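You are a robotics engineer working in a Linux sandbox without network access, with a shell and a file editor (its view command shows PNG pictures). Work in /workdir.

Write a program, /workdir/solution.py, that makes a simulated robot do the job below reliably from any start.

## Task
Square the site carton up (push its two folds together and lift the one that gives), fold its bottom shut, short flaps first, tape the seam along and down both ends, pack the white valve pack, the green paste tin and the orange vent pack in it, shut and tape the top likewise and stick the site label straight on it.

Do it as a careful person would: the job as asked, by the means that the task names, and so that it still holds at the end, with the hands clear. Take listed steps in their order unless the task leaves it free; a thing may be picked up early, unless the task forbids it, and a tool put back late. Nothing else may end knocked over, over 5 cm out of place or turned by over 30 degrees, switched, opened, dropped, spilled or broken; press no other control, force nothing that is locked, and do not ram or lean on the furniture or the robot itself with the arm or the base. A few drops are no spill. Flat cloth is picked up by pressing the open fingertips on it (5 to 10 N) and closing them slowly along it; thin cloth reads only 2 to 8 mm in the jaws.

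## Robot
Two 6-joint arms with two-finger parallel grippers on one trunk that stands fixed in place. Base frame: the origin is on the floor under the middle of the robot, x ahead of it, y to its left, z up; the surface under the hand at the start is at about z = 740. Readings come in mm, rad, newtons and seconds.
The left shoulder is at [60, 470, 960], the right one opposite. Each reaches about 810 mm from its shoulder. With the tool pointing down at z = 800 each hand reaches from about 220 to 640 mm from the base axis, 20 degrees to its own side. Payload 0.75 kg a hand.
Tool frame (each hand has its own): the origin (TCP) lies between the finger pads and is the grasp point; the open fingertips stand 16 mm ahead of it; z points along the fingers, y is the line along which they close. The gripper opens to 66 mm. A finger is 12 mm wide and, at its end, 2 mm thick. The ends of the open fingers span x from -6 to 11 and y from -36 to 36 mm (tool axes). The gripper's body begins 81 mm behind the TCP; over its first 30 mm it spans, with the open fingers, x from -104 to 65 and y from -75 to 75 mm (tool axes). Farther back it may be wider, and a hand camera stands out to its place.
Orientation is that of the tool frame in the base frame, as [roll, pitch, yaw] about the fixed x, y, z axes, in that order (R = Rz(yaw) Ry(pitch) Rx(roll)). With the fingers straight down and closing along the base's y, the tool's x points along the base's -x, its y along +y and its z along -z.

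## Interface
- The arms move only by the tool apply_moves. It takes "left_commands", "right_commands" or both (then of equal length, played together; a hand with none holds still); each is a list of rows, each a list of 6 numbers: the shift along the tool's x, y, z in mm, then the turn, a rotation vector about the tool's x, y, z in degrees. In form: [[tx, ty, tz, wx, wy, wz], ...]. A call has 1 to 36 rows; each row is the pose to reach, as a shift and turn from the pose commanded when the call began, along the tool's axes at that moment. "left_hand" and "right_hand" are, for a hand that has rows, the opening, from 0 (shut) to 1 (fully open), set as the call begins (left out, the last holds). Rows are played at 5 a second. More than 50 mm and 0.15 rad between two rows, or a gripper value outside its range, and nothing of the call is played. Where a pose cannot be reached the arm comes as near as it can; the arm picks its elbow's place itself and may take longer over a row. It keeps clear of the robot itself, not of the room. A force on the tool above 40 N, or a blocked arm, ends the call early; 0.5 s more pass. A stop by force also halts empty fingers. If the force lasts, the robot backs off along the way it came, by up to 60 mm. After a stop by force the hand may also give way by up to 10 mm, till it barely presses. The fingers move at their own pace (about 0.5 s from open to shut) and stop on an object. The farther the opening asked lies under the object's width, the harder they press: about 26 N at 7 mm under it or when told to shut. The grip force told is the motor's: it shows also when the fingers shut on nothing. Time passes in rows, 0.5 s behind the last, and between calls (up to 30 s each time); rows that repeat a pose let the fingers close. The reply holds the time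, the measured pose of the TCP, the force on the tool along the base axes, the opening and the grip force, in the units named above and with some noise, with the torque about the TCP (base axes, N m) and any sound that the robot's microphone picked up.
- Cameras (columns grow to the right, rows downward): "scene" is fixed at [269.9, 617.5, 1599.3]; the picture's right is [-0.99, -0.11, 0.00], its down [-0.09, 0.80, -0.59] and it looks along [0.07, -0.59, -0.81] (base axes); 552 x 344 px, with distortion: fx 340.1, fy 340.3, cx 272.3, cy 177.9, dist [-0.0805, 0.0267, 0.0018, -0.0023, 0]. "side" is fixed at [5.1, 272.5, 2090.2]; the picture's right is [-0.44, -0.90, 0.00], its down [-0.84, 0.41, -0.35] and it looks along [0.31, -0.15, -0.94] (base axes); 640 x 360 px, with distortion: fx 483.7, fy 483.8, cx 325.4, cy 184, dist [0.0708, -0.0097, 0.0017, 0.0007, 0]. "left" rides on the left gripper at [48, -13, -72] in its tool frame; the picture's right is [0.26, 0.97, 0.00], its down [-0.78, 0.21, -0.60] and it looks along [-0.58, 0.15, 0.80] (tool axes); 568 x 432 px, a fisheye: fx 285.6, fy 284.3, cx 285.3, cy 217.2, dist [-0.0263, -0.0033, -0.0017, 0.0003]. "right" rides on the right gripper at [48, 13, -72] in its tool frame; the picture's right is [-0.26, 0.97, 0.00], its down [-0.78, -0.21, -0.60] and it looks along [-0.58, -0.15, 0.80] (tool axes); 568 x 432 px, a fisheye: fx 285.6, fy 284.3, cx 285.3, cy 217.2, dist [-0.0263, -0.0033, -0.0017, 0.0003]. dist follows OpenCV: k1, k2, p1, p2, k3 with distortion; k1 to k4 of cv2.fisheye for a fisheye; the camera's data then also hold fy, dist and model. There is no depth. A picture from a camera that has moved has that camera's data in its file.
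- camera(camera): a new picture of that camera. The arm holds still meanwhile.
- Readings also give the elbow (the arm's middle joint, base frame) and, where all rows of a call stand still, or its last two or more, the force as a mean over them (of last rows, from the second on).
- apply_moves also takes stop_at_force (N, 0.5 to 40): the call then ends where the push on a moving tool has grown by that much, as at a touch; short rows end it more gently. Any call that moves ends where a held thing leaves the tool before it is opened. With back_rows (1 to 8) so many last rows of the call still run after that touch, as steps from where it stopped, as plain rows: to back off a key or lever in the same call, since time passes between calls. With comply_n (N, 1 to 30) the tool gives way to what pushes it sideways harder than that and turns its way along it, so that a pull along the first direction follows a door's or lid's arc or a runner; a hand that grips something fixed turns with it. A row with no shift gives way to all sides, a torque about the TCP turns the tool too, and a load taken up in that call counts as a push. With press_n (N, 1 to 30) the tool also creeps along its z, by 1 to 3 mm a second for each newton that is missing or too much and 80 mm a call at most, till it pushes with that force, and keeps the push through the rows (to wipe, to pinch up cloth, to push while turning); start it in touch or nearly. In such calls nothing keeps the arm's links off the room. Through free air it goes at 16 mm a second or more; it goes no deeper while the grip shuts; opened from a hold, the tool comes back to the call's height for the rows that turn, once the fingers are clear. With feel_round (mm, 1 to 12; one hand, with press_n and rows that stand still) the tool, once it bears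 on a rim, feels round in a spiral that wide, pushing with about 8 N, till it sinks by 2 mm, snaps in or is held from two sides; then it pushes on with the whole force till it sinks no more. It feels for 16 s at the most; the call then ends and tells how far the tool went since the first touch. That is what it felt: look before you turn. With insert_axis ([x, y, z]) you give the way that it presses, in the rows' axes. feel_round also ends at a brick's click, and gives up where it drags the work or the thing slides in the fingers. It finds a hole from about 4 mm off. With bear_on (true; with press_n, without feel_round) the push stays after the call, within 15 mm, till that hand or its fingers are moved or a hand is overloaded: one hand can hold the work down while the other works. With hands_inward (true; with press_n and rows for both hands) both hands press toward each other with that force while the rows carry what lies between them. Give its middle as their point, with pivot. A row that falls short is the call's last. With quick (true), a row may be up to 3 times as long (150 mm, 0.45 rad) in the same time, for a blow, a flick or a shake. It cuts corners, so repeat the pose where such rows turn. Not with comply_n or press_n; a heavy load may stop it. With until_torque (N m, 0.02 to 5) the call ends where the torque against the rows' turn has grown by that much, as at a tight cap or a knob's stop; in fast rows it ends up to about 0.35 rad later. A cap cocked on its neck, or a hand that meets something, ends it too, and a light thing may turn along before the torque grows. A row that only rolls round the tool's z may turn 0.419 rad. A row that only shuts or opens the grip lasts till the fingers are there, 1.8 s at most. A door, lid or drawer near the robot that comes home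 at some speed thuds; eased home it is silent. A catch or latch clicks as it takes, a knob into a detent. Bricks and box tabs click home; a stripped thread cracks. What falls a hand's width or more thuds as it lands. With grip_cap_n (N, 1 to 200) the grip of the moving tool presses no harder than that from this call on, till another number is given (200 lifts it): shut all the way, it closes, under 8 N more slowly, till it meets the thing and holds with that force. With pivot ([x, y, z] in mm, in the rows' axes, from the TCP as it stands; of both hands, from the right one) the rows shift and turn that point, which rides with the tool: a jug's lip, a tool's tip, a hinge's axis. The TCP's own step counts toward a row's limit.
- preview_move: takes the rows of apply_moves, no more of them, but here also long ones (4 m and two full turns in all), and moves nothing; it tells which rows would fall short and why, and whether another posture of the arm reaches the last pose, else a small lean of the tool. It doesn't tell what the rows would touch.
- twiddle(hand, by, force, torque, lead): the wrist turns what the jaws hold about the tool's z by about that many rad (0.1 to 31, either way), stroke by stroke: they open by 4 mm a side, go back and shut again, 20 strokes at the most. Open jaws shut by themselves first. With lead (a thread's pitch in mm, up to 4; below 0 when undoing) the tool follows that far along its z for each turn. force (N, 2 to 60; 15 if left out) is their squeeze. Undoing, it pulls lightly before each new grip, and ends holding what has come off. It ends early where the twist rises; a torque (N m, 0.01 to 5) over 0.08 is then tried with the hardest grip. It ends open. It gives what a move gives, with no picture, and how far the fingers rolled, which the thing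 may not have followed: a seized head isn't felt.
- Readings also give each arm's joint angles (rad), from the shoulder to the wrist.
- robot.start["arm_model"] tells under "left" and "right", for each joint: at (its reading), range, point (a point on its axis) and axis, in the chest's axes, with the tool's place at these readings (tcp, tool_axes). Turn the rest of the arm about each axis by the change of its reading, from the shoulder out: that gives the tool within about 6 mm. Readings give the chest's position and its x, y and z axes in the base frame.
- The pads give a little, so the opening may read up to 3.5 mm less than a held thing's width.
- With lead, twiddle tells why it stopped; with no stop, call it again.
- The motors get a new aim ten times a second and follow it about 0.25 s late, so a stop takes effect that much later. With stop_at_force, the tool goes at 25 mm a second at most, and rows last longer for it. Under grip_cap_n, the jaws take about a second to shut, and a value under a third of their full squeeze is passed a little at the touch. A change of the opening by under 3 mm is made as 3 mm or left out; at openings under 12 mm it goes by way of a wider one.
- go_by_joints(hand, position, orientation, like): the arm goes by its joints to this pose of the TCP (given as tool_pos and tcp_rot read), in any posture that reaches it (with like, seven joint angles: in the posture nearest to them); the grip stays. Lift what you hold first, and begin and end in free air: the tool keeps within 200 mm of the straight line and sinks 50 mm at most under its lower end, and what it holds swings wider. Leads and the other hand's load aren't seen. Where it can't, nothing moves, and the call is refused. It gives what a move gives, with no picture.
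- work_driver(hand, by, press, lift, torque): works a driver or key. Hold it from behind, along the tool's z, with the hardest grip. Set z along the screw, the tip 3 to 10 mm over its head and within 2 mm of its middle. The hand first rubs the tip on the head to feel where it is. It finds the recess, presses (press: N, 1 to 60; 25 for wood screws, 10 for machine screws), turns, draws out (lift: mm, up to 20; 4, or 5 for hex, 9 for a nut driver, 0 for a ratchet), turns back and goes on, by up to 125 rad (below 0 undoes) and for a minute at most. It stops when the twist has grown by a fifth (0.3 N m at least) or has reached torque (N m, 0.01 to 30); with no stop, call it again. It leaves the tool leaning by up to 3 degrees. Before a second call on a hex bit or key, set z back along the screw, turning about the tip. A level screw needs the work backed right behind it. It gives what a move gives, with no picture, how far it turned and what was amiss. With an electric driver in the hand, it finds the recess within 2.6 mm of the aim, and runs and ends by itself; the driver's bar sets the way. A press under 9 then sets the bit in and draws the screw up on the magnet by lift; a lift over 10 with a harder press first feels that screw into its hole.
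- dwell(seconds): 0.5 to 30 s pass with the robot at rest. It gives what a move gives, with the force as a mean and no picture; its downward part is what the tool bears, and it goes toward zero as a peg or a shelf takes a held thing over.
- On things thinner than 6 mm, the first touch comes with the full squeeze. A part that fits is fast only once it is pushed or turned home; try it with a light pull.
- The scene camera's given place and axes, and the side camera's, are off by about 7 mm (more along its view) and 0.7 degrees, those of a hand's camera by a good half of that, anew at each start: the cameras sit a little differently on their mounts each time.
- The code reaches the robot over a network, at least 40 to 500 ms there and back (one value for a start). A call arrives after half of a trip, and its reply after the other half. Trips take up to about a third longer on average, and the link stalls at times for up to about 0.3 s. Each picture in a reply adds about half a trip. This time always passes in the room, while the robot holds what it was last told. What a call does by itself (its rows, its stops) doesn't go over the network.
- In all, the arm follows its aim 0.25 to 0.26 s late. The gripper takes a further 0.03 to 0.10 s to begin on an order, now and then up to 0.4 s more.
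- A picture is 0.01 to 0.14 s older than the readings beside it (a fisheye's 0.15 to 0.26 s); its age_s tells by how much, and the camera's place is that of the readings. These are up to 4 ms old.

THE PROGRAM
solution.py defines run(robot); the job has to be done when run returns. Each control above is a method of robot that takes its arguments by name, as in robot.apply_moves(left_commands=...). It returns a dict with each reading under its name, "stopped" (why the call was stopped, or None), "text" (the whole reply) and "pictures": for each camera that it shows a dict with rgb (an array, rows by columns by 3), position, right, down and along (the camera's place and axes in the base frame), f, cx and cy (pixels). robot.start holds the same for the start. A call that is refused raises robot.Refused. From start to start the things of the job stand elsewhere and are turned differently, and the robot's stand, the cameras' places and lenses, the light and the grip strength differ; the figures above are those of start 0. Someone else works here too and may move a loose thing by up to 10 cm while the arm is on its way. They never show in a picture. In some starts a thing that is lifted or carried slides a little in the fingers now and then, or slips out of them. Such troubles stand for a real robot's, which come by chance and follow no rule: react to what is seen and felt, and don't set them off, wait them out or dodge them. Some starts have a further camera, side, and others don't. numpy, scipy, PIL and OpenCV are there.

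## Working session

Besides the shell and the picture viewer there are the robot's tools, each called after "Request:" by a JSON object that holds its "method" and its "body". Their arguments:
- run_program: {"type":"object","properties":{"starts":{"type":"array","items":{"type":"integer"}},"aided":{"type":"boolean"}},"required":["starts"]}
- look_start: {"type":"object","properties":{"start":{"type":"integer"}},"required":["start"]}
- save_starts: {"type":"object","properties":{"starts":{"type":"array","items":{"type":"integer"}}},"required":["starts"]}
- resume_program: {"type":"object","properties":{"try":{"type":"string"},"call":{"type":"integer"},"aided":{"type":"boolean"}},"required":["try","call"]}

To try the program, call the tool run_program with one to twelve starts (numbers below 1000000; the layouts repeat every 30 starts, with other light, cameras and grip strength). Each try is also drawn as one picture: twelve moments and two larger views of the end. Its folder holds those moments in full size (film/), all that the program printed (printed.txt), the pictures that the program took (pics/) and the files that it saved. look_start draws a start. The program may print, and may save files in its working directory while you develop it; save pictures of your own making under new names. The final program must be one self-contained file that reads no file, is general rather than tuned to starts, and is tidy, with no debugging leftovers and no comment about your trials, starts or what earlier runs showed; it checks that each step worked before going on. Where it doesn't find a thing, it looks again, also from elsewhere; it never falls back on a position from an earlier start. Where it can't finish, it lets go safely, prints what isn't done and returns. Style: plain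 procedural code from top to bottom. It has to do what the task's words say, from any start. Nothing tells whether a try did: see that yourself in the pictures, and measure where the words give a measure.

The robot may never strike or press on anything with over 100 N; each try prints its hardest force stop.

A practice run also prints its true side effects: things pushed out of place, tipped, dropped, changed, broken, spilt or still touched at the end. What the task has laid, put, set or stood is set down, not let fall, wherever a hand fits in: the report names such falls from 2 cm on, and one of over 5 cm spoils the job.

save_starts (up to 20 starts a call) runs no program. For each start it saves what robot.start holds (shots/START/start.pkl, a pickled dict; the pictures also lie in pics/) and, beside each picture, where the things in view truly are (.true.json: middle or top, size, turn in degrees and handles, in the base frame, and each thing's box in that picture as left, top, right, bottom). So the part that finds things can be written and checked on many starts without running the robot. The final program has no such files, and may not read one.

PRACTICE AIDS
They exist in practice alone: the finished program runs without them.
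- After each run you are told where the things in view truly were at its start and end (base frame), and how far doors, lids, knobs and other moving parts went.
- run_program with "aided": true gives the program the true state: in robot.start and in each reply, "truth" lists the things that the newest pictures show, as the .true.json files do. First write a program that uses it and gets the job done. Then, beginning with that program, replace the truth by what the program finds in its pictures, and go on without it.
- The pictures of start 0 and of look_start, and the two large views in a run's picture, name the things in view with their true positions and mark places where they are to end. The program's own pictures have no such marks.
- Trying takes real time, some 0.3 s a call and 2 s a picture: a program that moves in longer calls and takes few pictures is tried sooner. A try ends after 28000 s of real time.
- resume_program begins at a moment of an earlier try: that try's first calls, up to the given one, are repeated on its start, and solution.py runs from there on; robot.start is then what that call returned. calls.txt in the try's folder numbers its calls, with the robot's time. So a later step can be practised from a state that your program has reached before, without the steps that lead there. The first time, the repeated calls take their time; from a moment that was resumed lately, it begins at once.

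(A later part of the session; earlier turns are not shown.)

Request:
{"method": "run_program", "body": {"starts": [1022,1005,1007,1027,1011,1004,1006,1020,1008,1014,1019,34], "aided": true}}

```text
start 1022: the program ran to its end; ended at 86 s after 45 calls; force stops 0; side effects: none; picture: runs/091_start1022/film.png
truly, at the start (base frame, mm): site carton middle [440.0, -182.0, 742.0], turned -64.0 degrees; white valve pack middle [422.0, 49.0, 759.0], turned -157.0 degrees; site carton inside top [400.0, -202.0, 818.0], turned -64.0 degrees; green paste tin middle [297.0, 72.0, 758.0], turned 47.0 degrees; orange vent pack middle [311.0, 218.0, 756.0], turned 43.0 degrees; site label middle [556.0, 100.0, 815.0], turned -59.0 degrees; site carton left bottom flap middle [348.0, -188.0, 748.0], turned to 0.0 degrees (shut 90.0, open 0.0); site carton left wall middle [425.0, -150.0, 748.0], turned to 2.0 degrees (shut 90.0, open 0.0); site carton front bottom flap middle [361.0, -221.0, 742.0], turned to 0.0 degrees (shut 90.0, open 0.0); site carton left top flap middle [501.0, -113.0, 748.0], turned to 0.0 degrees (shut 90.0, open 0.0); site carton front top flap middle [520.0, -142.0, 742.0], turned to 0.0 degrees (shut 90.0, open 0.0); site carton back bottom flap middle [427.0, -356.0, 751.0], turned to 0.0 degrees (shut 90.0, open 0.0); site carton back wall middle [507.0, -316.0, 751.0], turned to 178.0 degrees (shut 90.0, open 0.0); site carton back top flap middle [586.0, -277.0, 751.0], turned to 0.0 degrees (shut 90.0, open 0.0); label feeder middle [578.0, 113.0, 777.0], turned -59.0 degrees
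truly, at the end (base frame, mm): white valve pack middle [422.0, 49.0, 759.0], turned -157.0 degrees; site carton inside top [400.0, -202.0, 818.0], turned -64.0 degrees; green paste tin middle [297.0, 72.0, 758.0], turned 47.0 degrees; orange vent pack middle [311.0, 218.0, 756.0], turned 43.0 degrees; site label middle [556.0, 100.0, 815.0], turned -59.0 degrees; blue tape gun middle [469.0, -557.0, 769.0], turned 29.0 degrees; site carton back bottom flap middle [427.0, -356.0, 751.0], turned to 0.0 degrees (shut 90.0, open 0.0); site carton back wall middle [507.0, -316.0, 751.0], turned to 178.0 degrees (shut 90.0, open 0.0)
truly, parts that move: site carton left bottom flap turns from 90 (shut) to 0 (open) degrees: 0 at the start, 0 to 0 on the way, 0 at the end; site carton left wall turns from 90 (shut) to 0 (open) degrees: 2 at the start, 2 to 2 on the way, 2 at the end; site carton front bottom flap turns from 90 (shut) to 0 (open) degrees: 0 at the start, 0 to 0 on the way, 0 at the end; site carton left top flap turns from 90 (shut) to 0 (open) degrees: 0 at the start, 0 to 0 on the way, 0 at the end; site carton front top flap turns from 90 (shut) to 0 (open) degrees: 0 at the start, 0 to 0 on the way, 0 at the end; site carton back bottom flap turns from 90 (shut) to 0 (open) degrees: 0 at the start, 0 to 0 on the way, 0 at the end; site carton back wall turns from 90 (shut) to 0 (open) degrees: 178 at the start, 178 to 178 on the way, 178 at the end; site carton back top flap turns from 90 (shut) to 0 (open) degrees: 0 at the start, 0 to 0 on the way, 0 at the end

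start 1005: the program ran to its end; ended at 102 s after 45 calls; force stops 0; side effects: none; picture: runs/091_start1005/film.png
truly, at the start (base frame, mm): site carton middle [480.0, -35.0, 742.0], turned -77.0 degrees; white valve pack middle [320.0, 238.0, 759.0], turned -82.0 degrees; site carton inside top [436.0, -46.0, 818.0], turned -77.0 degrees; green paste tin middle [463.0, 207.0, 758.0], turned -78.0 degrees; orange vent pack middle [469.0, 373.0, 756.0], turned -125.0 degrees; site label middle [567.0, 234.0, 815.0], turned -106.0 degrees; site carton left bottom flap middle [389.0, -21.0, 748.0], turned to 0.0 degrees (shut 90.0, open 0.0); site carton front bottom flap middle [393.0, -56.0, 742.0], turned to 0.0 degrees (shut 90.0, open 0.0); label feeder middle [592.0, 227.0, 777.0], turned -106.0 degrees; site carton left wall middle [472.0, -1.0, 748.0], turned to 2.0 degrees (shut 90.0, open 0.0); site carton back bottom flap middle [428.0, -202.0, 751.0], turned to 0.0 degrees (shut 90.0, open 0.0); site carton left top flap middle [554.0, 19.0, 748.0], turned to 0.0 degrees (shut 90.0, open 0.0); site carton back wall middle [514.0, -181.0, 751.0], turned to 178.0 degrees (shut 90.0, open 0.0); site carton front top flap middle [566.0, -15.0, 742.0], turned to 0.0 degrees (shut 90.0, open 0.0); site carton back top flap middle [601.0, -161.0, 751.0], turned to 0.0 degrees (shut 90.0, open 0.0)
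truly, at the end (base frame, mm): site carton middle [480.0, -35.0, 742.0], turned -77.0 degrees; white valve pack middle [320.0, 238.0, 759.0], turned -82.0 degrees; site carton inside top [436.0, -46.0, 818.0], turned -77.0 degrees; green paste tin middle [463.0, 207.0, 758.0], turned -78.0 degrees; orange vent pack middle [469.0, 373.0, 756.0], turned -125.0 degrees; site label middle [567.0, 234.0, 815.0], turned -106.0 degrees; blue tape gun middle [456.0, -473.0, 769.0], turned -10.0 degrees
truly, parts that move: site carton left bottom flap turns from 90 (shut) to 0 (open) degrees: 0 at the start, 0 to 0 on the way, 0 at the end; site carton front bottom flap turns from 90 (shut) to 0 (open) degrees: 0 at the start, 0 to 0 on the way, 0 at the end; site carton left wall turns from 90 (shut) to 0 (open) degrees: 2 at the start, 2 to 2 on the way, 2 at the end; site carton back bottom flap turns from 90 (shut) to 0 (open) degrees: 0 at the start, 0 to 0 on the way, 0 at the end; site carton left top flap turns from 90 (shut) to 0 (open) degrees: 0 at the start, 0 to 0 on the way, 0 at the end; site carton back wall turns from 90 (shut) to 0 (open) degrees: 178 at the start, 178 to 178 on the way, 178 at the end; site carton front top flap turns from 90 (shut) to 0 (open) degrees: 0 at the start, 0 to 0 on the way, 0 at the end; site carton back top flap turns from 90 (shut) to 0 (open) degrees: 0 at the start, 0 to 0 on the way, 0 at the end

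start 1007: the program ran to its end; ended at 84 s after 45 calls; force stops 0; side effects: none; picture: runs/091_start1007/film.png
truly, at the start (base frame, mm): site carton middle [465.0, -125.0, 742.0], turned -90.0 degrees; white valve pack middle [378.0, 62.0, 759.0], turned 140.0 degrees; site carton inside top [420.0, -125.0, 818.0], turned -90.0 degrees; green paste tin middle [420.0, 254.0, 758.0], turned -157.0 degrees; orange vent pack middle [485.0, 51.0, 756.0], turned 91.0 degrees; site label middle [580.0, 100.0, 815.0], turned -90.0 degrees; site carton left bottom flap middle [380.0, -90.0, 748.0], turned to 0.0 degrees (shut 90.0, open 0.0); site carton front bottom flap middle [376.0, -125.0, 742.0], turned to 0.0 degrees (shut 90.0, open 0.0); site carton left wall middle [465.0, -90.0, 748.0], turned to 2.0 degrees (shut 90.0, open 0.0); site carton back bottom flap middle [376.0, -275.0, 751.0], turned to 0.0 degrees (shut 90.0, open 0.0); site carton right bottom flap middle [380.0, -310.0, 744.0], turned to -0.0 degrees (shut 90.0, open 0.0); site carton back wall middle [465.0, -275.0, 751.0], turned to 178.0 degrees (shut 90.0, open 0.0); site carton left top flap middle [550.0, -90.0, 748.0], turned to 0.0 degrees (shut 90.0, open 0.0); site carton front top flap middle [554.0, -125.0, 742.0], turned to 0.0 degrees (shut 90.0, open 0.0); site carton right wall middle [465.0, -310.0, 744.0], turned to 2.0 degrees (shut 90.0, open 0.0); site carton back top flap middle [554.0, -275.0, 751.0], turned to 0.0 degrees (shut 90.0, open 0.0)
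truly, at the end (base frame, mm): white valve pack middle [378.0, 62.0, 759.0], turned 140.0 degrees; site carton inside top [420.0, -125.0, 818.0], turned -90.0 degrees; green paste tin middle [420.0, 254.0, 758.0], turned -157.0 degrees; orange vent pack middle [485.0, 51.0, 756.0], turned 91.0 degrees; site label middle [580.0, 100.0, 815.0], turned -90.0 degrees; blue tape gun middle [469.0, -531.0, 769.0], turned 10.0 degrees; site carton right bottom flap middle [380.0, -310.0, 744.0], turned to -0.0 degrees (shut 90.0, open 0.0); site carton right wall middle [465.0, -310.0, 744.0], turned to 2.0 degrees (shut 90.0, open 0.0); site carton back bottom flap middle [376.0, -275.0, 751.0], turned to 0.0 degrees (shut 90.0, open 0.0); site carton back wall middle [465.0, -275.0, 751.0], turned to 178.0 degrees (shut 90.0, open 0.0)
truly, parts that move: site carton left bottom flap turns from 90 (shut) to 0 (open) degrees: 0 at the start, 0 to 0 on the way, 0 at the end; site carton front bottom flap turns from 90 (shut) to 0 (open) degrees: 0 at the start, 0 to 0 on the way, 0 at the end; site carton left wall turns from 90 (shut) to 0 (open) degrees: 2 at the start, 2 to 2 on the way, 2 at the end; site carton back bottom flap turns from 90 (shut) to 0 (open) degrees: 0 at the start, 0 to 0 on the way, 0 at the end; site carton right bottom flap turns from 90 (shut) to 0 (open) degrees: -0 at the start, -0 to -0 on the way, -0 at the end; site carton back wall turns from 90 (shut) to 0 (open) degrees: 178 at the start, 178 to 178 on the way, 178 at the end; site carton left top flap turns from 90 (shut) to 0 (open) degrees: 0 at the start, 0 to 0 on the way, 0 at the end; site carton front top flap turns from 90 (shut) to 0 (open) degrees: 0 at the start, 0 to 0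 on the way, 0 at the end

start 1027: the program ran to its end; ended at 92 s after 45 calls; force stops 0; side effects: none; picture: runs/091_start1027/film.png
truly, at the start (base frame, mm): site carton middle [436.0, -107.0, 742.0], turned -86.0 degrees; white valve pack middle [322.0, 173.0, 759.0], turned 131.0 degrees; site carton inside top [391.0, -109.0, 818.0], turned -86.0 degrees; green paste tin middle [375.0, 342.0, 758.0], turned 79.0 degrees; orange vent pack middle [456.0, 257.0, 756.0], turned -59.0 degrees; site label middle [560.0, 132.0, 815.0], turned -72.0 degrees; site carton left bottom flap middle [349.0, -77.0, 748.0], turned to 0.0 degrees (shut 90.0, open 0.0); site carton front bottom flap middle [347.0, -112.0, 742.0], turned to 0.0 degrees (shut 90.0, open 0.0); site carton left wall middle [434.0, -72.0, 748.0], turned to 2.0 degrees (shut 90.0, open 0.0); site carton back bottom flap middle [357.0, -262.0, 751.0], turned to 0.0 degrees (shut 90.0, open 0.0); label feeder middle [585.0, 140.0, 777.0], turned -72.0 degrees; site carton left top flap middle [518.0, -66.0, 748.0], turned to 0.0 degrees (shut 90.0, open 0.0); site carton back wall middle [445.0, -256.0, 751.0], turned to 178.0 degrees (shut 90.0, open 0.0); site carton front top flap middle [524.0, -101.0, 742.0], turned to 0.0 degrees (shut 90.0, open 0.0)
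truly, at the end (base frame, mm): site carton middle [436.0, -107.0, 742.0], turned -86.0 degrees; white valve pack middle [322.0, 173.0, 759.0], turned 131.0 degrees; site carton inside top [391.0, -109.0, 818.0], turned -86.0 degrees; green paste tin middle [375.0, 342.0, 758.0], turned 79.0 degrees; orange vent pack middle [456.0, 257.0, 756.0], turned -59.0 degrees; site label middle [560.0, 132.0, 815.0], turned -72.0 degrees; blue tape gun middle [454.0, -466.0, 769.0], turned 23.0 degrees; site carton right bottom flap middle [363.0, -297.0, 744.0], turned to -0.0 degrees (shut 90.0, open 0.0); site carton right wall middle [447.0, -291.0, 744.0], turned to 2.0 degrees (shut 90.0, open 0.0); site carton back bottom flap middle [357.0, -262.0, 751.0], turned to 0.0 degrees (shut 90.0, open 0.0)
truly, parts that move: site carton left bottom flap turns from 90 (shut) to 0 (open) degrees: 0 at the start, 0 to 0 on the way, 0 at the end; site carton front bottom flap turns from 90 (shut) to 0 (open) degrees: 0 at the start, 0 to 0 on the way, 0 at the end; site carton left wall turns from 90 (shut) to 0 (open) degrees: 2 at the start, 2 to 2 on the way, 2 at the end; site carton back bottom flap turns from 90 (shut) to 0 (open) degrees: 0 at the start, 0 to 0 on the way, 0 at the end; site carton left top flap turns from 90 (shut) to 0 (open) degrees: 0 at the start, 0 to 0 on the way, 0 at the end; site carton back wall turns from 90 (shut) to 0 (open) degrees: 178 at the start, 178 to 178 on the way, 178 at the end; site carton front top flap turns from 90 (shut) to 0 (open) degrees: 0 at the start, 0 to 0 on the way, 0 at the end; site carton back top flap turns from 90 (shut) to 0 (open) degrees: 0 at the start, 0 to 0 on the way, 0 at the end

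start 1011: the program ran to its end; ended at 87 s after 45 calls; force stops 0; side effects: none; picture: runs/091_start1011/film.png
truly, at the start (base frame, mm): white valve pack middle [362.0, 57.0, 759.0], turned -162.0 degrees; site carton inside top [526.0, -214.0, 818.0], turned -90.0 degrees; green paste tin middle [527.0, 189.0, 758.0], turned 128.0 degrees; orange vent pack middle [380.0, -46.0, 756.0], turned -35.0 degrees; site label middle [482.0, 15.0, 815.0], turned -89.0 degrees; site carton left bottom flap middle [485.0, -179.0, 748.0], turned to 0.0 degrees (shut 90.0, open 0.0); label feeder middle [508.0, 16.0, 777.0], turned -89.0 degrees; site carton front bottom flap middle [481.0, -214.0, 742.0], turned to 0.0 degrees (shut 90.0, open 0.0); site carton back bottom flap middle [482.0, -364.0, 751.0], turned to 0.0 degrees (shut 90.0, open 0.0); site carton left wall middle [570.0, -178.0, 748.0], turned to 2.0 degrees (shut 90.0, open 0.0); site carton right bottom flap middle [486.0, -399.0, 744.0], turned to -0.0 degrees (shut 90.0, open 0.0); site carton back wall middle [571.0, -363.0, 751.0], turned to 178.0 degrees (shut 90.0, open 0.0)
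truly, at the end (base frame, mm): white valve pack middle [362.0, 57.0, 759.0], turned -162.0 degrees; site carton inside top [526.0, -214.0, 818.0], turned -90.0 degrees; green paste tin middle [527.0, 189.0, 758.0], turned 128.0 degrees; orange vent pack middle [380.0, -46.0, 756.0], turned -35.0 degrees; site label middle [482.0, 15.0, 815.0], turned -89.0 degrees; blue tape gun middle [538.0, -632.0, 769.0], turned 20.0 degrees; site carton right bottom flap middle [486.0, -399.0, 744.0], turned to -0.0 degrees (shut 90.0, open 0.0); site carton back bottom flap middle [482.0, -364.0, 751.0], turned to 0.0 degrees (shut 90.0, open 0.0); site carton right wall middle [571.0, -399.0, 744.0], turned to 2.0 degrees (shut 90.0, open 0.0); site carton back wall middle [571.0, -363.0, 751.0], turned to 178.0 degrees (shut 90.0, open 0.0)
truly, parts that move: site carton left bottom flap turns from 90 (shut) to 0 (open) degrees: 0 at the start, 0 to 0 on the way, 0 at the end; site carton front bottom flap turns from 90 (shut) to 0 (open) degrees: 0 at the start, 0 to 0 on the way, 0 at the end; site carton back bottom flap turns from 90 (shut) to 0 (open) degrees: 0 at the start, 0 to 0 on the way, 0 at the end; site carton left wall turns from 90 (shut) to 0 (open) degrees: 2 at the start, 2 to 2 on the way, 2 at the end; site carton right bottom flap turns from 90 (shut) to 0 (open) degrees: -0 at the start, -0 to -0 on the way, -0 at the end; site carton back wall turns from 90 (shut) to 0 (open) degrees: 178 at the start, 178 to 178 on the way, 178 at the end; site carton right wall turns from 90 (shut) to 0 (open) degrees: 2 at the start, 2 to 2 on the way, 2 at the end; site carton left top flap turns from 90 (shut) to 0 (open) degrees: 0 at the start, 0 to 0 on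 the way, 0 at the end

start 1004: the program ran to its end; ended at 106 s after 45 calls; force stops 0; side effects: none; picture: runs/091_start1004/film.png
truly, at the start (base frame, mm): site carton middle [454.0, -65.0, 742.0], turned -72.0 degrees; white valve pack middle [351.0, 137.0, 759.0], turned -166.0 degrees; site carton inside top [412.0, -78.0, 818.0], turned -72.0 degrees; green paste tin middle [653.0, 140.0, 758.0], turned -158.0 degrees; orange vent pack middle [383.0, 225.0, 756.0], turned -168.0 degrees; site label middle [515.0, 144.0, 815.0], turned -89.0 degrees; site carton back bottom flap middle [416.0, -235.0, 751.0], turned to 0.0 degrees (shut 90.0, open 0.0); site carton front bottom flap middle [370.0, -92.0, 742.0], turned to 0.0 degrees (shut 90.0, open 0.0); site carton left bottom flap middle [363.0, -57.0, 748.0], turned to 0.0 degrees (shut 90.0, open 0.0); site carton back wall middle [500.0, -207.0, 751.0], turned to 178.0 degrees (shut 90.0, open 0.0); site carton left wall middle [444.0, -31.0, 748.0], turned to 2.0 degrees (shut 90.0, open 0.0); site carton back top flap middle [585.0, -180.0, 751.0], turned to 0.0 degrees (shut 90.0, open 0.0); site carton front top flap middle [539.0, -38.0, 742.0], turned to 0.0 degrees (shut 90.0, open 0.0); site carton left top flap middle [524.0, -5.0, 748.0], turned to 0.0 degrees (shut 90.0, open 0.0); label feeder middle [541.0, 144.0, 777.0], turned -89.0 degrees; blue tape gun middle [501.0, -497.0, 769.0], turned -9.0 degrees
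truly, at the end (base frame, mm): white valve pack middle [351.0, 137.0, 759.0], turned -166.0 degrees; site carton inside top [412.0, -78.0, 818.0], turned -72.0 degrees; green paste tin middle [653.0, 140.0, 758.0], turned -158.0 degrees; orange vent pack middle [383.0, 225.0, 756.0], turned -168.0 degrees; site label middle [515.0, 144.0, 815.0], turned -89.0 degrees; blue tape gun middle [501.0, -497.0, 769.0], turned -9.0 degrees; site carton right bottom flap middle [430.0, -267.0, 744.0], turned to -0.0 degrees (shut 90.0, open 0.0)
truly, parts that move: site carton back bottom flap turns from 90 (shut) to 0 (open) degrees: 0 at the start, 0 to 0 on the way, 0 at the end; site carton front bottom flap turns from 90 (shut) to 0 (open) degrees: 0 at the start, 0 to 0 on the way, 0 at the end; site carton left bottom flap turns from 90 (shut) to 0 (open) degrees: 0 at the start, 0 to 0 on the way, 0 at the end; site carton back wall turns from 90 (shut) to 0 (open) degrees: 178 at the start, 178 to 178 on the way, 178 at the end; site carton left wall turns from 90 (shut) to 0 (open) degrees: 2 at the start, 2 to 2 on the way, 2 at the end; site carton back top flap turns from 90 (shut) to 0 (open) degrees: 0 at the start, 0 to 0 on the way, 0 at the end; site carton front top flap turns from 90 (shut) to 0 (open) degrees: 0 at the start, 0 to 0 on the way, 0 at the end; site carton left top flap turns from 90 (shut) to 0 (open) degrees: 0 at the start, 0 to 0 on the way, 0 at the end

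start 1006: the program ran to its end; ended at 87 s after 45 calls; force stops 0; side effects: none; picture: runs/091_start1006/film.png
truly, at the start (base frame, mm): site carton middle [479.0, -193.0, 742.0], turned -130.0 degrees; white valve pack middle [326.0, 12.0, 759.0], turned 38.0 degrees; site carton inside top [445.0, -165.0, 818.0], turned -130.0 degrees; green paste tin middle [440.0, 244.0, 758.0], turned -98.0 degrees; orange vent pack middle [324.0, 177.0, 756.0], turned -76.0 degrees; site label middle [481.0, 121.0, 815.0], turned -105.0 degrees; label feeder middle [506.0, 114.0, 777.0], turned -105.0 degrees; site carton back wall middle [383.0, -308.0, 751.0], turned to 178.0 degrees (shut 90.0, open 0.0); site carton left wall middle [502.0, -166.0, 748.0], turned to 2.0 degrees (shut 90.0, open 0.0); site carton front top flap middle [547.0, -250.0, 742.0], turned to 0.0 degrees (shut 90.0, open 0.0); site carton back top flap middle [451.0, -365.0, 751.0], turned to 0.0 degrees (shut 90.0, open 0.0); site carton left top flap middle [567.0, -221.0, 748.0], turned to 0.0 degrees (shut 90.0, open 0.0); site carton front bottom flap middle [411.0, -136.0, 742.0], turned to 0.0 degrees (shut 90.0, open 0.0); site carton back bottom flap middle [315.0, -251.0, 751.0], turned to 0.0 degrees (shut 90.0, open 0.0); site carton left bottom flap middle [436.0, -112.0, 748.0], turned to 0.0 degrees (shut 90.0, open 0.0); site carton right bottom flap middle [295.0, -281.0, 744.0], turned to -0.0 degrees (shut 90.0, open 0.0)
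truly, at the end (base frame, mm): white valve pack middle [326.0, 12.0, 759.0], turned 38.0 degrees; site carton inside top [445.0, -165.0, 818.0], turned -130.0 degrees; green paste tin middle [440.0, 244.0, 758.0], turned -98.0 degrees; orange vent pack middle [324.0, 177.0, 756.0], turned -76.0 degrees; site label middle [481.0, 121.0, 815.0], turned -105.0 degrees; blue tape gun middle [440.0, -549.0, 769.0], turned 3.0 degrees; site carton right top flap middle [426.0, -390.0, 744.0], turned to -0.0 degrees (shut 90.0, open 0.0); site carton back top flap middle [451.0, -365.0, 751.0], turned to 0.0 degrees (shut 90.0, open 0.0); site carton right wall middle [360.0, -335.0, 744.0], turned to 2.0 degrees (shut 90.0, open 0.0); site carton back wall middle [383.0, -308.0, 751.0], turned to 178.0 degrees (shut 90.0, open 0.0); site carton right bottom flap middle [295.0, -281.0, 744.0], turned to -0.0 degrees (shut 90.0, open 0.0); site carton back bottom flap middle [315.0, -251.0, 751.0], turned to 0.0 degrees (shut 90.0, open 0.0)
truly, parts that move: site carton back wall turns from 90 (shut) to 0 (open) degrees: 178 at the start, 178 to 178 on the way, 178 at the end; site carton left wall turns from 90 (shut) to 0 (open) degrees: 2 at the start, 2 to 2 on the way, 2 at the end; site carton front top flap turns from 90 (shut) to 0 (open) degrees: 0 at the start, 0 to 0 on the way, 0 at the end; site carton back top flap turns from 90 (shut) to 0 (open) degrees: 0 at the start, 0 to 0 on the way, 0 at the end; site carton left top flap turns from 90 (shut) to 0 (open) degrees: 0 at the start, 0 to 0 on the way, 0 at the end; site carton front bottom flap turns from 90 (shut) to 0 (open) degrees: 0 at the start, 0 to 0 on the way, 0 at the end; site carton back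 bottom flap turns from 90 (shut) to 0 (open) degrees: 0 at the start, 0 to 0 on the way, 0 at the end; site carton left bottom flap turns from 90 (shut) to 0 (open) degrees: 0 at the start, 0 to 0 on the way, 0 at the end

start 1020: the program ran to its end; ended at 89 s after 45 calls; force stops 0; side effects: none; picture: runs/091_start1020/film.png
truly, at the start (base frame, mm): site carton middle [462.0, -67.0, 742.0], turned -129.0 degrees; white valve pack middle [324.0, 153.0, 759.0], turned -93.0 degrees; site carton inside top [428.0, -39.0, 818.0], turned -129.0 degrees; green paste tin middle [417.0, 369.0, 758.0], turned 136.0 degrees; orange vent pack middle [303.0, 369.0, 756.0], turned 7.0 degrees; site label middle [481.0, 210.0, 815.0], turned -122.0 degrees; site carton back bottom flap middle [299.0, -127.0, 751.0], turned to 0.0 degrees (shut 90.0, open 0.0); site carton front bottom flap middle [393.0, -11.0, 742.0], turned to 0.0 degrees (shut 90.0, open 0.0); site carton left bottom flap middle [419.0, 14.0, 748.0], turned to 0.0 degrees (shut 90.0, open 0.0); label feeder middle [503.0, 196.0, 777.0], turned -122.0 degrees; site carton back wall middle [368.0, -184.0, 751.0], turned to 178.0 degrees (shut 90.0, open 0.0); site carton left wall middle [484.0, -40.0, 748.0], turned to 2.0 degrees (shut 90.0, open 0.0); site carton back top flap middle [436.0, -240.0, 751.0], turned to 0.0 degrees (shut 90.0, open 0.0); site carton front top flap middle [531.0, -123.0, 742.0], turned to 0.0 degrees (shut 90.0, open 0.0); site carton left top flap middle [550.0, -94.0, 748.0], turned to 0.0 degrees (shut 90.0, open 0.0)
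truly, at the end (base frame, mm): white valve pack middle [324.0, 153.0, 759.0], turned -93.0 degrees; site carton inside top [428.0, -39.0, 818.0], turned -129.0 degrees; green paste tin middle [417.0, 369.0, 758.0], turned 136.0 degrees; orange vent pack middle [303.0, 369.0, 756.0], turned 7.0 degrees; site label middle [481.0, 210.0, 815.0], turned -122.0 degrees; blue tape gun middle [409.0, -432.0, 769.0], turned 14.0 degrees; site carton right top flap middle [411.0, -264.0, 744.0], turned to -0.0 degrees (shut 90.0, open 0.0)
truly, parts that move: site carton back bottom flap turns from 90 (shut) to 0 (open) degrees: 0 at the start, 0 to 0 on the way, 0 at the end; site carton front bottom flap turns from 90 (shut) to 0 (open) degrees: 0 at the start, 0 to 0 on the way, 0 at the end; site carton left bottom flap turns from 90 (shut) to 0 (open) degrees: 0 at the start, 0 to 0 on the way, 0 at the end; site carton back wall turns from 90 (shut) to 0 (open) degrees: 178 at the start, 178 to 178 on the way, 178 at the end; site carton left wall turns from 90 (shut) to 0 (open) degrees: 2 at the start, 2 to 2 on the way, 2 at the end; site carton back top flap turns from 90 (shut) to 0 (open) degrees: 0 at the start, 0 to 0 on the way, 0 at the end; site carton front top flap turns from 90 (shut) to 0 (open) degrees: 0 at the start, 0 to 0 on the way, 0 at the end; site carton left top flap turns from 90 (shut) to 0 (open) degrees: 0 at the start, 0 to 0 on the way, 0 at the end

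start 1008: the program ran to its end; ended at 84 s after 45 calls; force stops 0; side effects: none; picture: runs/091_start1008/film.png
truly, at the start (base frame, mm): site carton middle [463.0, -66.0, 742.0], turned -84.0 degrees; white valve pack middle [387.0, 284.0, 759.0], turned 30.0 degrees; site carton inside top [418.0, -71.0, 818.0], turned -84.0 degrees; green paste tin middle [644.0, 158.0, 758.0], turned 81.0 degrees; orange vent pack middle [287.0, 13.0, 756.0], turned 73.0 degrees; site label middle [484.0, 141.0, 815.0], turned -95.0 degrees; site carton left bottom flap middle [375.0, -40.0, 748.0], turned to 0.0 degrees (shut 90.0, open 0.0); site carton front bottom flap middle [374.0, -75.0, 742.0], turned to 0.0 degrees (shut 90.0, open 0.0); label feeder middle [510.0, 139.0, 777.0], turned -95.0 degrees; site carton back bottom flap middle [389.0, -224.0, 751.0], turned to 0.0 degrees (shut 90.0, open 0.0); site carton left wall middle [459.0, -31.0, 748.0], turned to 2.0 degrees (shut 90.0, open 0.0); site carton right bottom flap middle [396.0, -259.0, 744.0], turned to -0.0 degrees (shut 90.0, open 0.0); site carton back wall middle [477.0, -216.0, 751.0], turned to 178.0 degrees (shut 90.0, open 0.0); site carton right wall middle [481.0, -251.0, 744.0], turned to 2.0 degrees (shut 90.0, open 0.0); site carton left top flap middle [544.0, -23.0, 748.0], turned to 0.0 degrees (shut 90.0, open 0.0); site carton front top flap middle [551.0, -58.0, 742.0], turned to 0.0 degrees (shut 90.0, open 0.0)
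truly, at the end (base frame, mm): white valve pack middle [387.0, 284.0, 759.0], turned 30.0 degrees; site carton inside top [418.0, -71.0, 818.0], turned -84.0 degrees; green paste tin middle [644.0, 158.0, 758.0], turned 81.0 degrees; orange vent pack middle [287.0, 13.0, 756.0], turned 73.0 degrees; site label middle [484.0, 141.0, 815.0], turned -95.0 degrees; blue tape gun middle [442.0, -436.0, 769.0], turned 16.0 degrees; site carton right bottom flap middle [396.0, -259.0, 744.0], turned to -0.0 degrees (shut 90.0, open 0.0)
truly, parts that move: site carton left bottom flap turns from 90 (shut) to 0 (open) degrees: 0 at the start, 0 to 0 on the way, 0 at the end; site carton front bottom flap turns from 90 (shut) to 0 (open) degrees: 0 at the start, 0 to 0 on the way, 0 at the end; site carton back bottom flap turns from 90 (shut) to 0 (open) degrees: 0 at the start, 0 to 0 on the way, 0 at the end; site carton left wall turns from 90 (shut) to 0 (open) degrees: 2 at the start, 2 to 2 on the way, 2 at the end; site carton right bottom flap turns from 90 (shut) to 0 (open) degrees: -0 at the start, -0 to -0 on the way, -0 at the end; site carton back wall turns from 90 (shut) to 0 (open) degrees: 178 at the start, 178 to 178 on the way, 178 at the end; site carton right wall turns from 90 (shut) to 0 (open) degrees: 2 at the start, 2 to 2 on the way, 2 at the end; site carton left top flap turns from 90 (shut) to 0 (open) degrees: 0 at the start, 0 to 0 on the way, 0 at the end

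start 1014: the program ran to its end; ended at 91 s after 45 calls; force stops 0; side effects: none; picture: runs/091_start1014/film.png
truly, at the start (base frame, mm): site carton middle [411.0, -75.0, 742.0], turned -96.0 degrees; white valve pack middle [345.0, 132.0, 759.0], turned 132.0 degrees; site carton inside top [367.0, -70.0, 818.0], turned -96.0 degrees; green paste tin middle [542.0, 369.0, 758.0], turned 95.0 degrees; orange vent pack middle [465.0, 160.0, 756.0], turned -108.0 degrees; site label middle [619.0, 101.0, 815.0], turned -71.0 degrees; site carton left bottom flap middle [330.0, -31.0, 748.0], turned to 0.0 degrees (shut 90.0, open 0.0); site carton front bottom flap middle [323.0, -66.0, 742.0], turned to 0.0 degrees (shut 90.0, open 0.0); site carton left wall middle [415.0, -40.0, 748.0], turned to 2.0 degrees (shut 90.0, open 0.0); site carton back bottom flap middle [308.0, -215.0, 751.0], turned to 0.0 degrees (shut 90.0, open 0.0); site carton back wall middle [397.0, -224.0, 751.0], turned to 178.0 degrees (shut 90.0, open 0.0); site carton left top flap middle [499.0, -48.0, 748.0], turned to 0.0 degrees (shut 90.0, open 0.0); site carton front top flap middle [500.0, -83.0, 742.0], turned to 0.0 degrees (shut 90.0, open 0.0); site carton back top flap middle [485.0, -232.0, 751.0], turned to 0.0 degrees (shut 90.0, open 0.0); label feeder middle [644.0, 110.0, 777.0], turned -71.0 degrees
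truly, at the end (base frame, mm): white valve pack middle [345.0, 132.0, 759.0], turned 132.0 degrees; site carton inside top [367.0, -70.0, 818.0], turned -96.0 degrees; green paste tin middle [542.0, 369.0, 758.0], turned 95.0 degrees; orange vent pack middle [465.0, 160.0, 756.0], turned -108.0 degrees; site label middle [619.0, 101.0, 815.0], turned -71.0 degrees; blue tape gun middle [533.0, -461.0, 769.0], turned 20.0 degrees; site carton right wall middle [393.0, -259.0, 744.0], turned to 2.0 degrees (shut 90.0, open 0.0)
truly, parts that move: site carton left bottom flap turns from 90 (shut) to 0 (open) degrees: 0 at the start, 0 to 0 on the way, 0 at the end; site carton front bottom flap turns from 90 (shut) to 0 (open) degrees: 0 at the start, 0 to 0 on the way, 0 at the end; site carton left wall turns from 90 (shut) to 0 (open) degrees: 2 at the start, 2 to 2 on the way, 2 at the end; site carton back bottom flap turns from 90 (shut) to 0 (open) degrees: 0 at the start, 0 to 0 on the way, 0 at the end; site carton back wall turns from 90 (shut) to 0 (open) degrees: 178 at the start, 178 to 178 on the way, 178 at the end; site carton left top flap turns from 90 (shut) to 0 (open) degrees: 0 at the start, 0 to 0 on the way, 0 at the end; site carton front top flap turns from 90 (shut) to 0 (open) degrees: 0 at the start, 0 to 0 on the way, 0 at the end; site carton back top flap turns from 90 (shut) to 0 (open) degrees: 0 at the start, 0 to 0 on the way, 0 at the end

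start 1019: the program ran to its end; ended at 89 s after 45 calls; force stops 0; side effects: none; picture: runs/091_start1019/film.png
truly, at the start (base frame, mm): site carton middle [327.0, -116.0, 742.0], turned -74.0 degrees; white valve pack middle [396.0, 170.0, 759.0], turned -94.0 degrees; site carton inside top [284.0, -128.0, 818.0], turned -74.0 degrees; green paste tin middle [536.0, 275.0, 758.0], turned 162.0 degrees; orange vent pack middle [300.0, 186.0, 756.0], turned 26.0 degrees; site label middle [482.0, 143.0, 815.0], turned -84.0 degrees; label feeder middle [508.0, 145.0, 777.0], turned -84.0 degrees; site carton left wall middle [318.0, -83.0, 748.0], turned to 2.0 degrees (shut 90.0, open 0.0); site carton left bottom flap middle [236.0, -105.0, 748.0], turned to 0.0 degrees (shut 90.0, open 0.0); site carton left top flap middle [400.0, -60.0, 748.0], turned to 0.0 degrees (shut 90.0, open 0.0); site carton front bottom flap middle [242.0, -140.0, 742.0], turned to 0.0 degrees (shut 90.0, open 0.0); site carton front top flap middle [413.0, -93.0, 742.0], turned to 0.0 degrees (shut 90.0, open 0.0); site carton back wall middle [368.0, -261.0, 751.0], turned to 178.0 degrees (shut 90.0, open 0.0); site carton back bottom flap middle [282.0, -285.0, 751.0], turned to 0.0 degrees (shut 90.0, open 0.0); site carton back top flap middle [453.0, -237.0, 751.0], turned to 0.0 degrees (shut 90.0, open 0.0); blue tape gun middle [431.0, -430.0, 769.0], turned 11.0 degrees
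truly, at the end (base frame, mm): white valve pack middle [396.0, 170.0, 759.0], turned -94.0 degrees; site carton inside top [284.0, -128.0, 818.0], turned -74.0 degrees; green paste tin middle [536.0, 275.0, 758.0], turned 162.0 degrees; orange vent pack middle [300.0, 186.0, 756.0], turned 26.0 degrees; site label middle [482.0, 143.0, 815.0], turned -84.0 degrees; blue tape gun middle [431.0, -430.0, 769.0], turned 11.0 degrees; site carton right bottom flap middle [295.0, -317.0, 744.0], turned to -0.0 degrees (shut 90.0, open 0.0); site carton right wall middle [377.0, -295.0, 744.0], turned to 2.0 degrees (shut 90.0, open 0.0); site carton back bottom flap middle [282.0, -285.0, 751.0], turned to 0.0 degrees (shut 90.0, open 0.0); site carton back wall middle [368.0, -261.0, 751.0], turned to 178.0 degrees (shut 90.0, open 0.0)
truly, parts that move: site carton left wall turns from 90 (shut) to 0 (open) degrees: 2 at the start, 2 to 2 on the way, 2 at the end; site carton left bottom flap turns from 90 (shut) to 0 (open) degrees: 0 at the start, 0 to 0 on the way, 0 at the end; site carton left top flap turns from 90 (shut) to 0 (open) degrees: 0 at the start, 0 to 0 on the way, 0 at the end; site carton front bottom flap turns from 90 (shut) to 0 (open) degrees: 0 at the start, 0 to 0 on the way, 0 at the end; site carton front top flap turns from 90 (shut) to 0 (open) degrees: 0 at the start, 0 to 0 on the way, 0 at the end; site carton back wall turns from 90 (shut) to 0 (open) degrees: 178 at the start, 178 to 178 on the way, 178 at the end; site carton back bottom flap turns from 90 (shut) to 0 (open) degrees: 0 at the start, 0 to 0 on the way, 0 at the end; site carton back top flap turns from 90 (shut) to 0 (open) degrees: 0 at the start, 0 to 0 on the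 way, 0 at the end

start 34: the program ran to its end; ended at 199 s after 91 calls; force stops 0; side effects: none; picture: runs/091_start34/film.png
truly, at the start (base frame, mm): site carton middle [415.0, -75.0, 742.0], turned -90.0 degrees; white valve pack middle [558.0, 272.0, 759.0], turned -89.0 degrees; site carton inside top [370.0, -75.0, 818.0], turned -90.0 degrees; green paste tin middle [315.0, 92.0, 758.0], turned 2.0 degrees; orange vent pack middle [402.0, 265.0, 756.0], turned -163.0 degrees; site label middle [530.0, 150.0, 815.0], turned -90.0 degrees; site carton left bottom flap middle [330.0, -40.0, 748.0], turned to 0.0 degrees (shut 90.0, open 0.0); site carton front bottom flap middle [326.0, -75.0, 742.0], turned to 0.0 degrees (shut 90.0, open 0.0); site carton left wall middle [415.0, -40.0, 748.0], turned to 2.0 degrees (shut 90.0, open 0.0); label feeder middle [556.0, 150.0, 777.0], turned -90.0 degrees; site carton back bottom flap middle [326.0, -225.0, 751.0], turned to 0.0 degrees (shut 90.0, open 0.0); site carton back wall middle [415.0, -225.0, 751.0], turned to 178.0 degrees (shut 90.0, open 0.0); site carton left top flap middle [500.0, -40.0, 748.0], turned to 0.0 degrees (shut 90.0, open 0.0); site carton front top flap middle [504.0, -75.0, 742.0], turned to 0.0 degrees (shut 90.0, open 0.0); site carton right bottom flap middle [330.0, -260.0, 744.0], turned to -0.0 degrees (shut 90.0, open 0.0); site carton right wall middle [415.0, -260.0, 744.0], turned to 2.0 degrees (shut 90.0, open 0.0)
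truly, at the end (base frame, mm): white valve pack middle [558.0, 272.0, 759.0], turned -89.0 degrees; site carton inside top [370.0, -75.0, 818.0], turned -90.0 degrees; green paste tin middle [315.0, 92.0, 758.0], turned 2.0 degrees; orange vent pack middle [402.0, 265.0, 756.0], turned -163.0 degrees; site label middle [530.0, 150.0, 815.0], turned -90.0 degrees; blue tape gun middle [419.0, -481.0, 769.0], turned 10.0 degrees; site carton right bottom flap middle [330.0, -260.0, 744.0], turned to -0.0 degrees (shut 90.0, open 0.0); site carton right wall middle [415.0, -260.0, 744.0], turned to 2.0 degrees (shut 90.0, open 0.0)
truly, parts that move: site carton left bottom flap turns from 90 (shut) to 0 (open) degrees: 0 at the start, 0 to 0 on the way, 0 at the end; site carton front bottom flap turns from 90 (shut) to 0 (open) degrees: 0 at the start, 0 to 0 on the way, 0 at the end; site carton left wall turns from 90 (shut) to 0 (open) degrees: 2 at the start, 2 to 2 on the way, 2 at the end; site carton back bottom flap turns from 90 (shut) to 0 (open) degrees: 0 at the start, 0 to 0 on the way, 0 at the end; site carton back wall turns from 90 (shut) to 0 (open) degrees: 178 at the start, 178 to 178 on the way, 178 at the end; site carton left top flap turns from 90 (shut) to 0 (open) degrees: 0 at the start, 0 to 0 on the way, 0 at the end; site carton front top flap turns from 90 (shut) to 0 (open) degrees: 0 at the start, 0 to 0 on the way, 0 at the end; site carton right bottom flap turns from 90 (shut) to 0 (open) degrees: -0 at the start, -0 to -0 on the way, -0 at the end
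```

```bash
cd /workdir && cat > /tmp/a.py <<'E'
import json,glob
def tr(n):
    d={}
    for f in glob.glob(f'shots/{n}/pics/*.true.json'):
        j=json.load(open(f)); j=j if isinstance(j,list) else j.get('things',j)
        for t in j: d[t['name']]=t
    return d
for n in range(1000,1040):
    a,b=tr(n),tr(n%30); k='site carton inside top'
    print(n,n%30,a[k]['centre'][:2],a[k]['yaw'],b[k]['centre'][:2],b[k]['yaw'],end=' | ' if n%2==0 else '\n')
E
python3 /tmp/a.py; grep -h FAILED runs/091*/log.txt
```

```text
  90 FAILED Trouble('not found on the bench: vent pack') take_stock:145 < go:145Traceback (most recent call last):
  File "/tmp/a.py", line 10, in <module>
    print(n,n%30,a[k]['centre'][:2],a[k]['yaw'],b[k]['centre'][:2],b[k]['yaw'],end=' | ' if n%2==0 else '\n')
                 ~^^^
KeyError: 'site carton inside top'
```

```bash
cd /workdir && sed -i "s/k='site carton inside top'/k='site label'/; s/    print(n,n%30/    if k in a and k in b: print(n,n%30/" /tmp/a.py && python3 /tmp/a.py
```

```text
1000 10 [580.0, 200.0] -90.0 [580.0, 200.0] -90.0 | 1001 11 [495.0, 132.0] -72.0 [495.0, 132.0] -72.0
1002 12 [595.0, 100.0] -110.0 [595.0, 101.0] -110.0 | 1003 13 [505.0, 40.0] -104.0 [505.0, 40.0] -104.0
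1004 14 [515.0, 144.0] -89.0 [515.0, 144.0] -89.0 | 1005 15 [567.0, 234.0] -106.0 [567.0, 234.0] -106.0
1006 16 [481.0, 121.0] -105.0 [481.0, 121.0] -105.0 | 1007 17 [580.0, 100.0] -90.0 [580.0, 100.0] -90.0
1008 18 [484.0, 141.0] -95.0 [484.0, 141.0] -95.0 | 1009 19 [528.0, 109.0] -107.0 [528.0, 108.0] -107.0
1010 20 [522.0, 50.0] -97.0 [522.0, 50.0] -97.0 | 1011 21 [482.0, 15.0] -89.0 [482.0, 15.0] -89.0
1012 22 [613.0, 232.0] -64.0 [613.0, 232.0] -64.0 | 1013 23 [634.0, 101.0] -100.0 [634.0, 101.0] -100.0
1014 24 [619.0, 101.0] -71.0 [619.0, 102.0] -71.0 | 1015 25 [580.0, 100.0] -90.0 [580.0, 100.0] -90.0
1016 26 [554.0, 30.0] -95.0 [554.0, 30.0] -95.0 | 1017 27 [595.0, 98.0] -97.0 [595.0, 98.0] -97.0
1018 28 [550.0, 162.0] -90.0 [550.0, 162.0] -90.0 | 1019 29 [482.0, 143.0] -84.0 [482.0, 143.0] -84.0
1020 0 [481.0, 210.0] -122.0 [481.0, 210.0] -122.0 | 1021 1 [499.0, 118.0] -79.0 [499.0, 118.0] -79.0
1022 2 [556.0, 100.0] -59.0 [556.0, 100.0] -59.0 | 1023 3 [530.0, 250.0] -90.0 [530.0, 250.0] -90.0
1024 4 [530.0, 150.0] -90.0 [530.0, 150.0] -90.0 | 1025 5 [562.0, 133.0] -76.0 [562.0, 133.0] -76.0
1026 6 [580.0, 0.0] -90.0 [580.0, 0.0] -90.0 | 1027 7 [560.0, 132.0] -72.0 [560.0, 132.0] -72.0
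1028 8 [630.0, 100.0] -90.0 [630.0, 100.0] -90.0 | 1029 9 [580.0, 0.0] -90.0 [580.0, 0.0] -90.0
1030 10 [580.0, 200.0] -90.0 [580.0, 200.0] -90.0 | 1031 11 [495.0, 132.0] -72.0 [495.0, 132.0] -72.0
1032 12 [595.0, 100.0] -110.0 [595.0, 101.0] -110.0 | 1033 13 [505.0, 40.0] -104.0 [505.0, 40.0] -104.0
1034 14 [515.0, 144.0] -89.0 [515.0, 144.0] -89.0 | 1035 15 [567.0, 234.0] -106.0 [567.0, 234.0] -106.0
1036 16 [481.0, 121.0] -105.0 [481.0, 121.0] -105.0 | 1037 17 [580.0, 100.0] -90.0 [580.0, 100.0] -90.0
1038 18 [484.0, 141.0] -95.0 [484.0, 141.0] -95.0 | 1039 19 [528.0, 108.0] -107.0 [528.0, 108.0] -107.0
```

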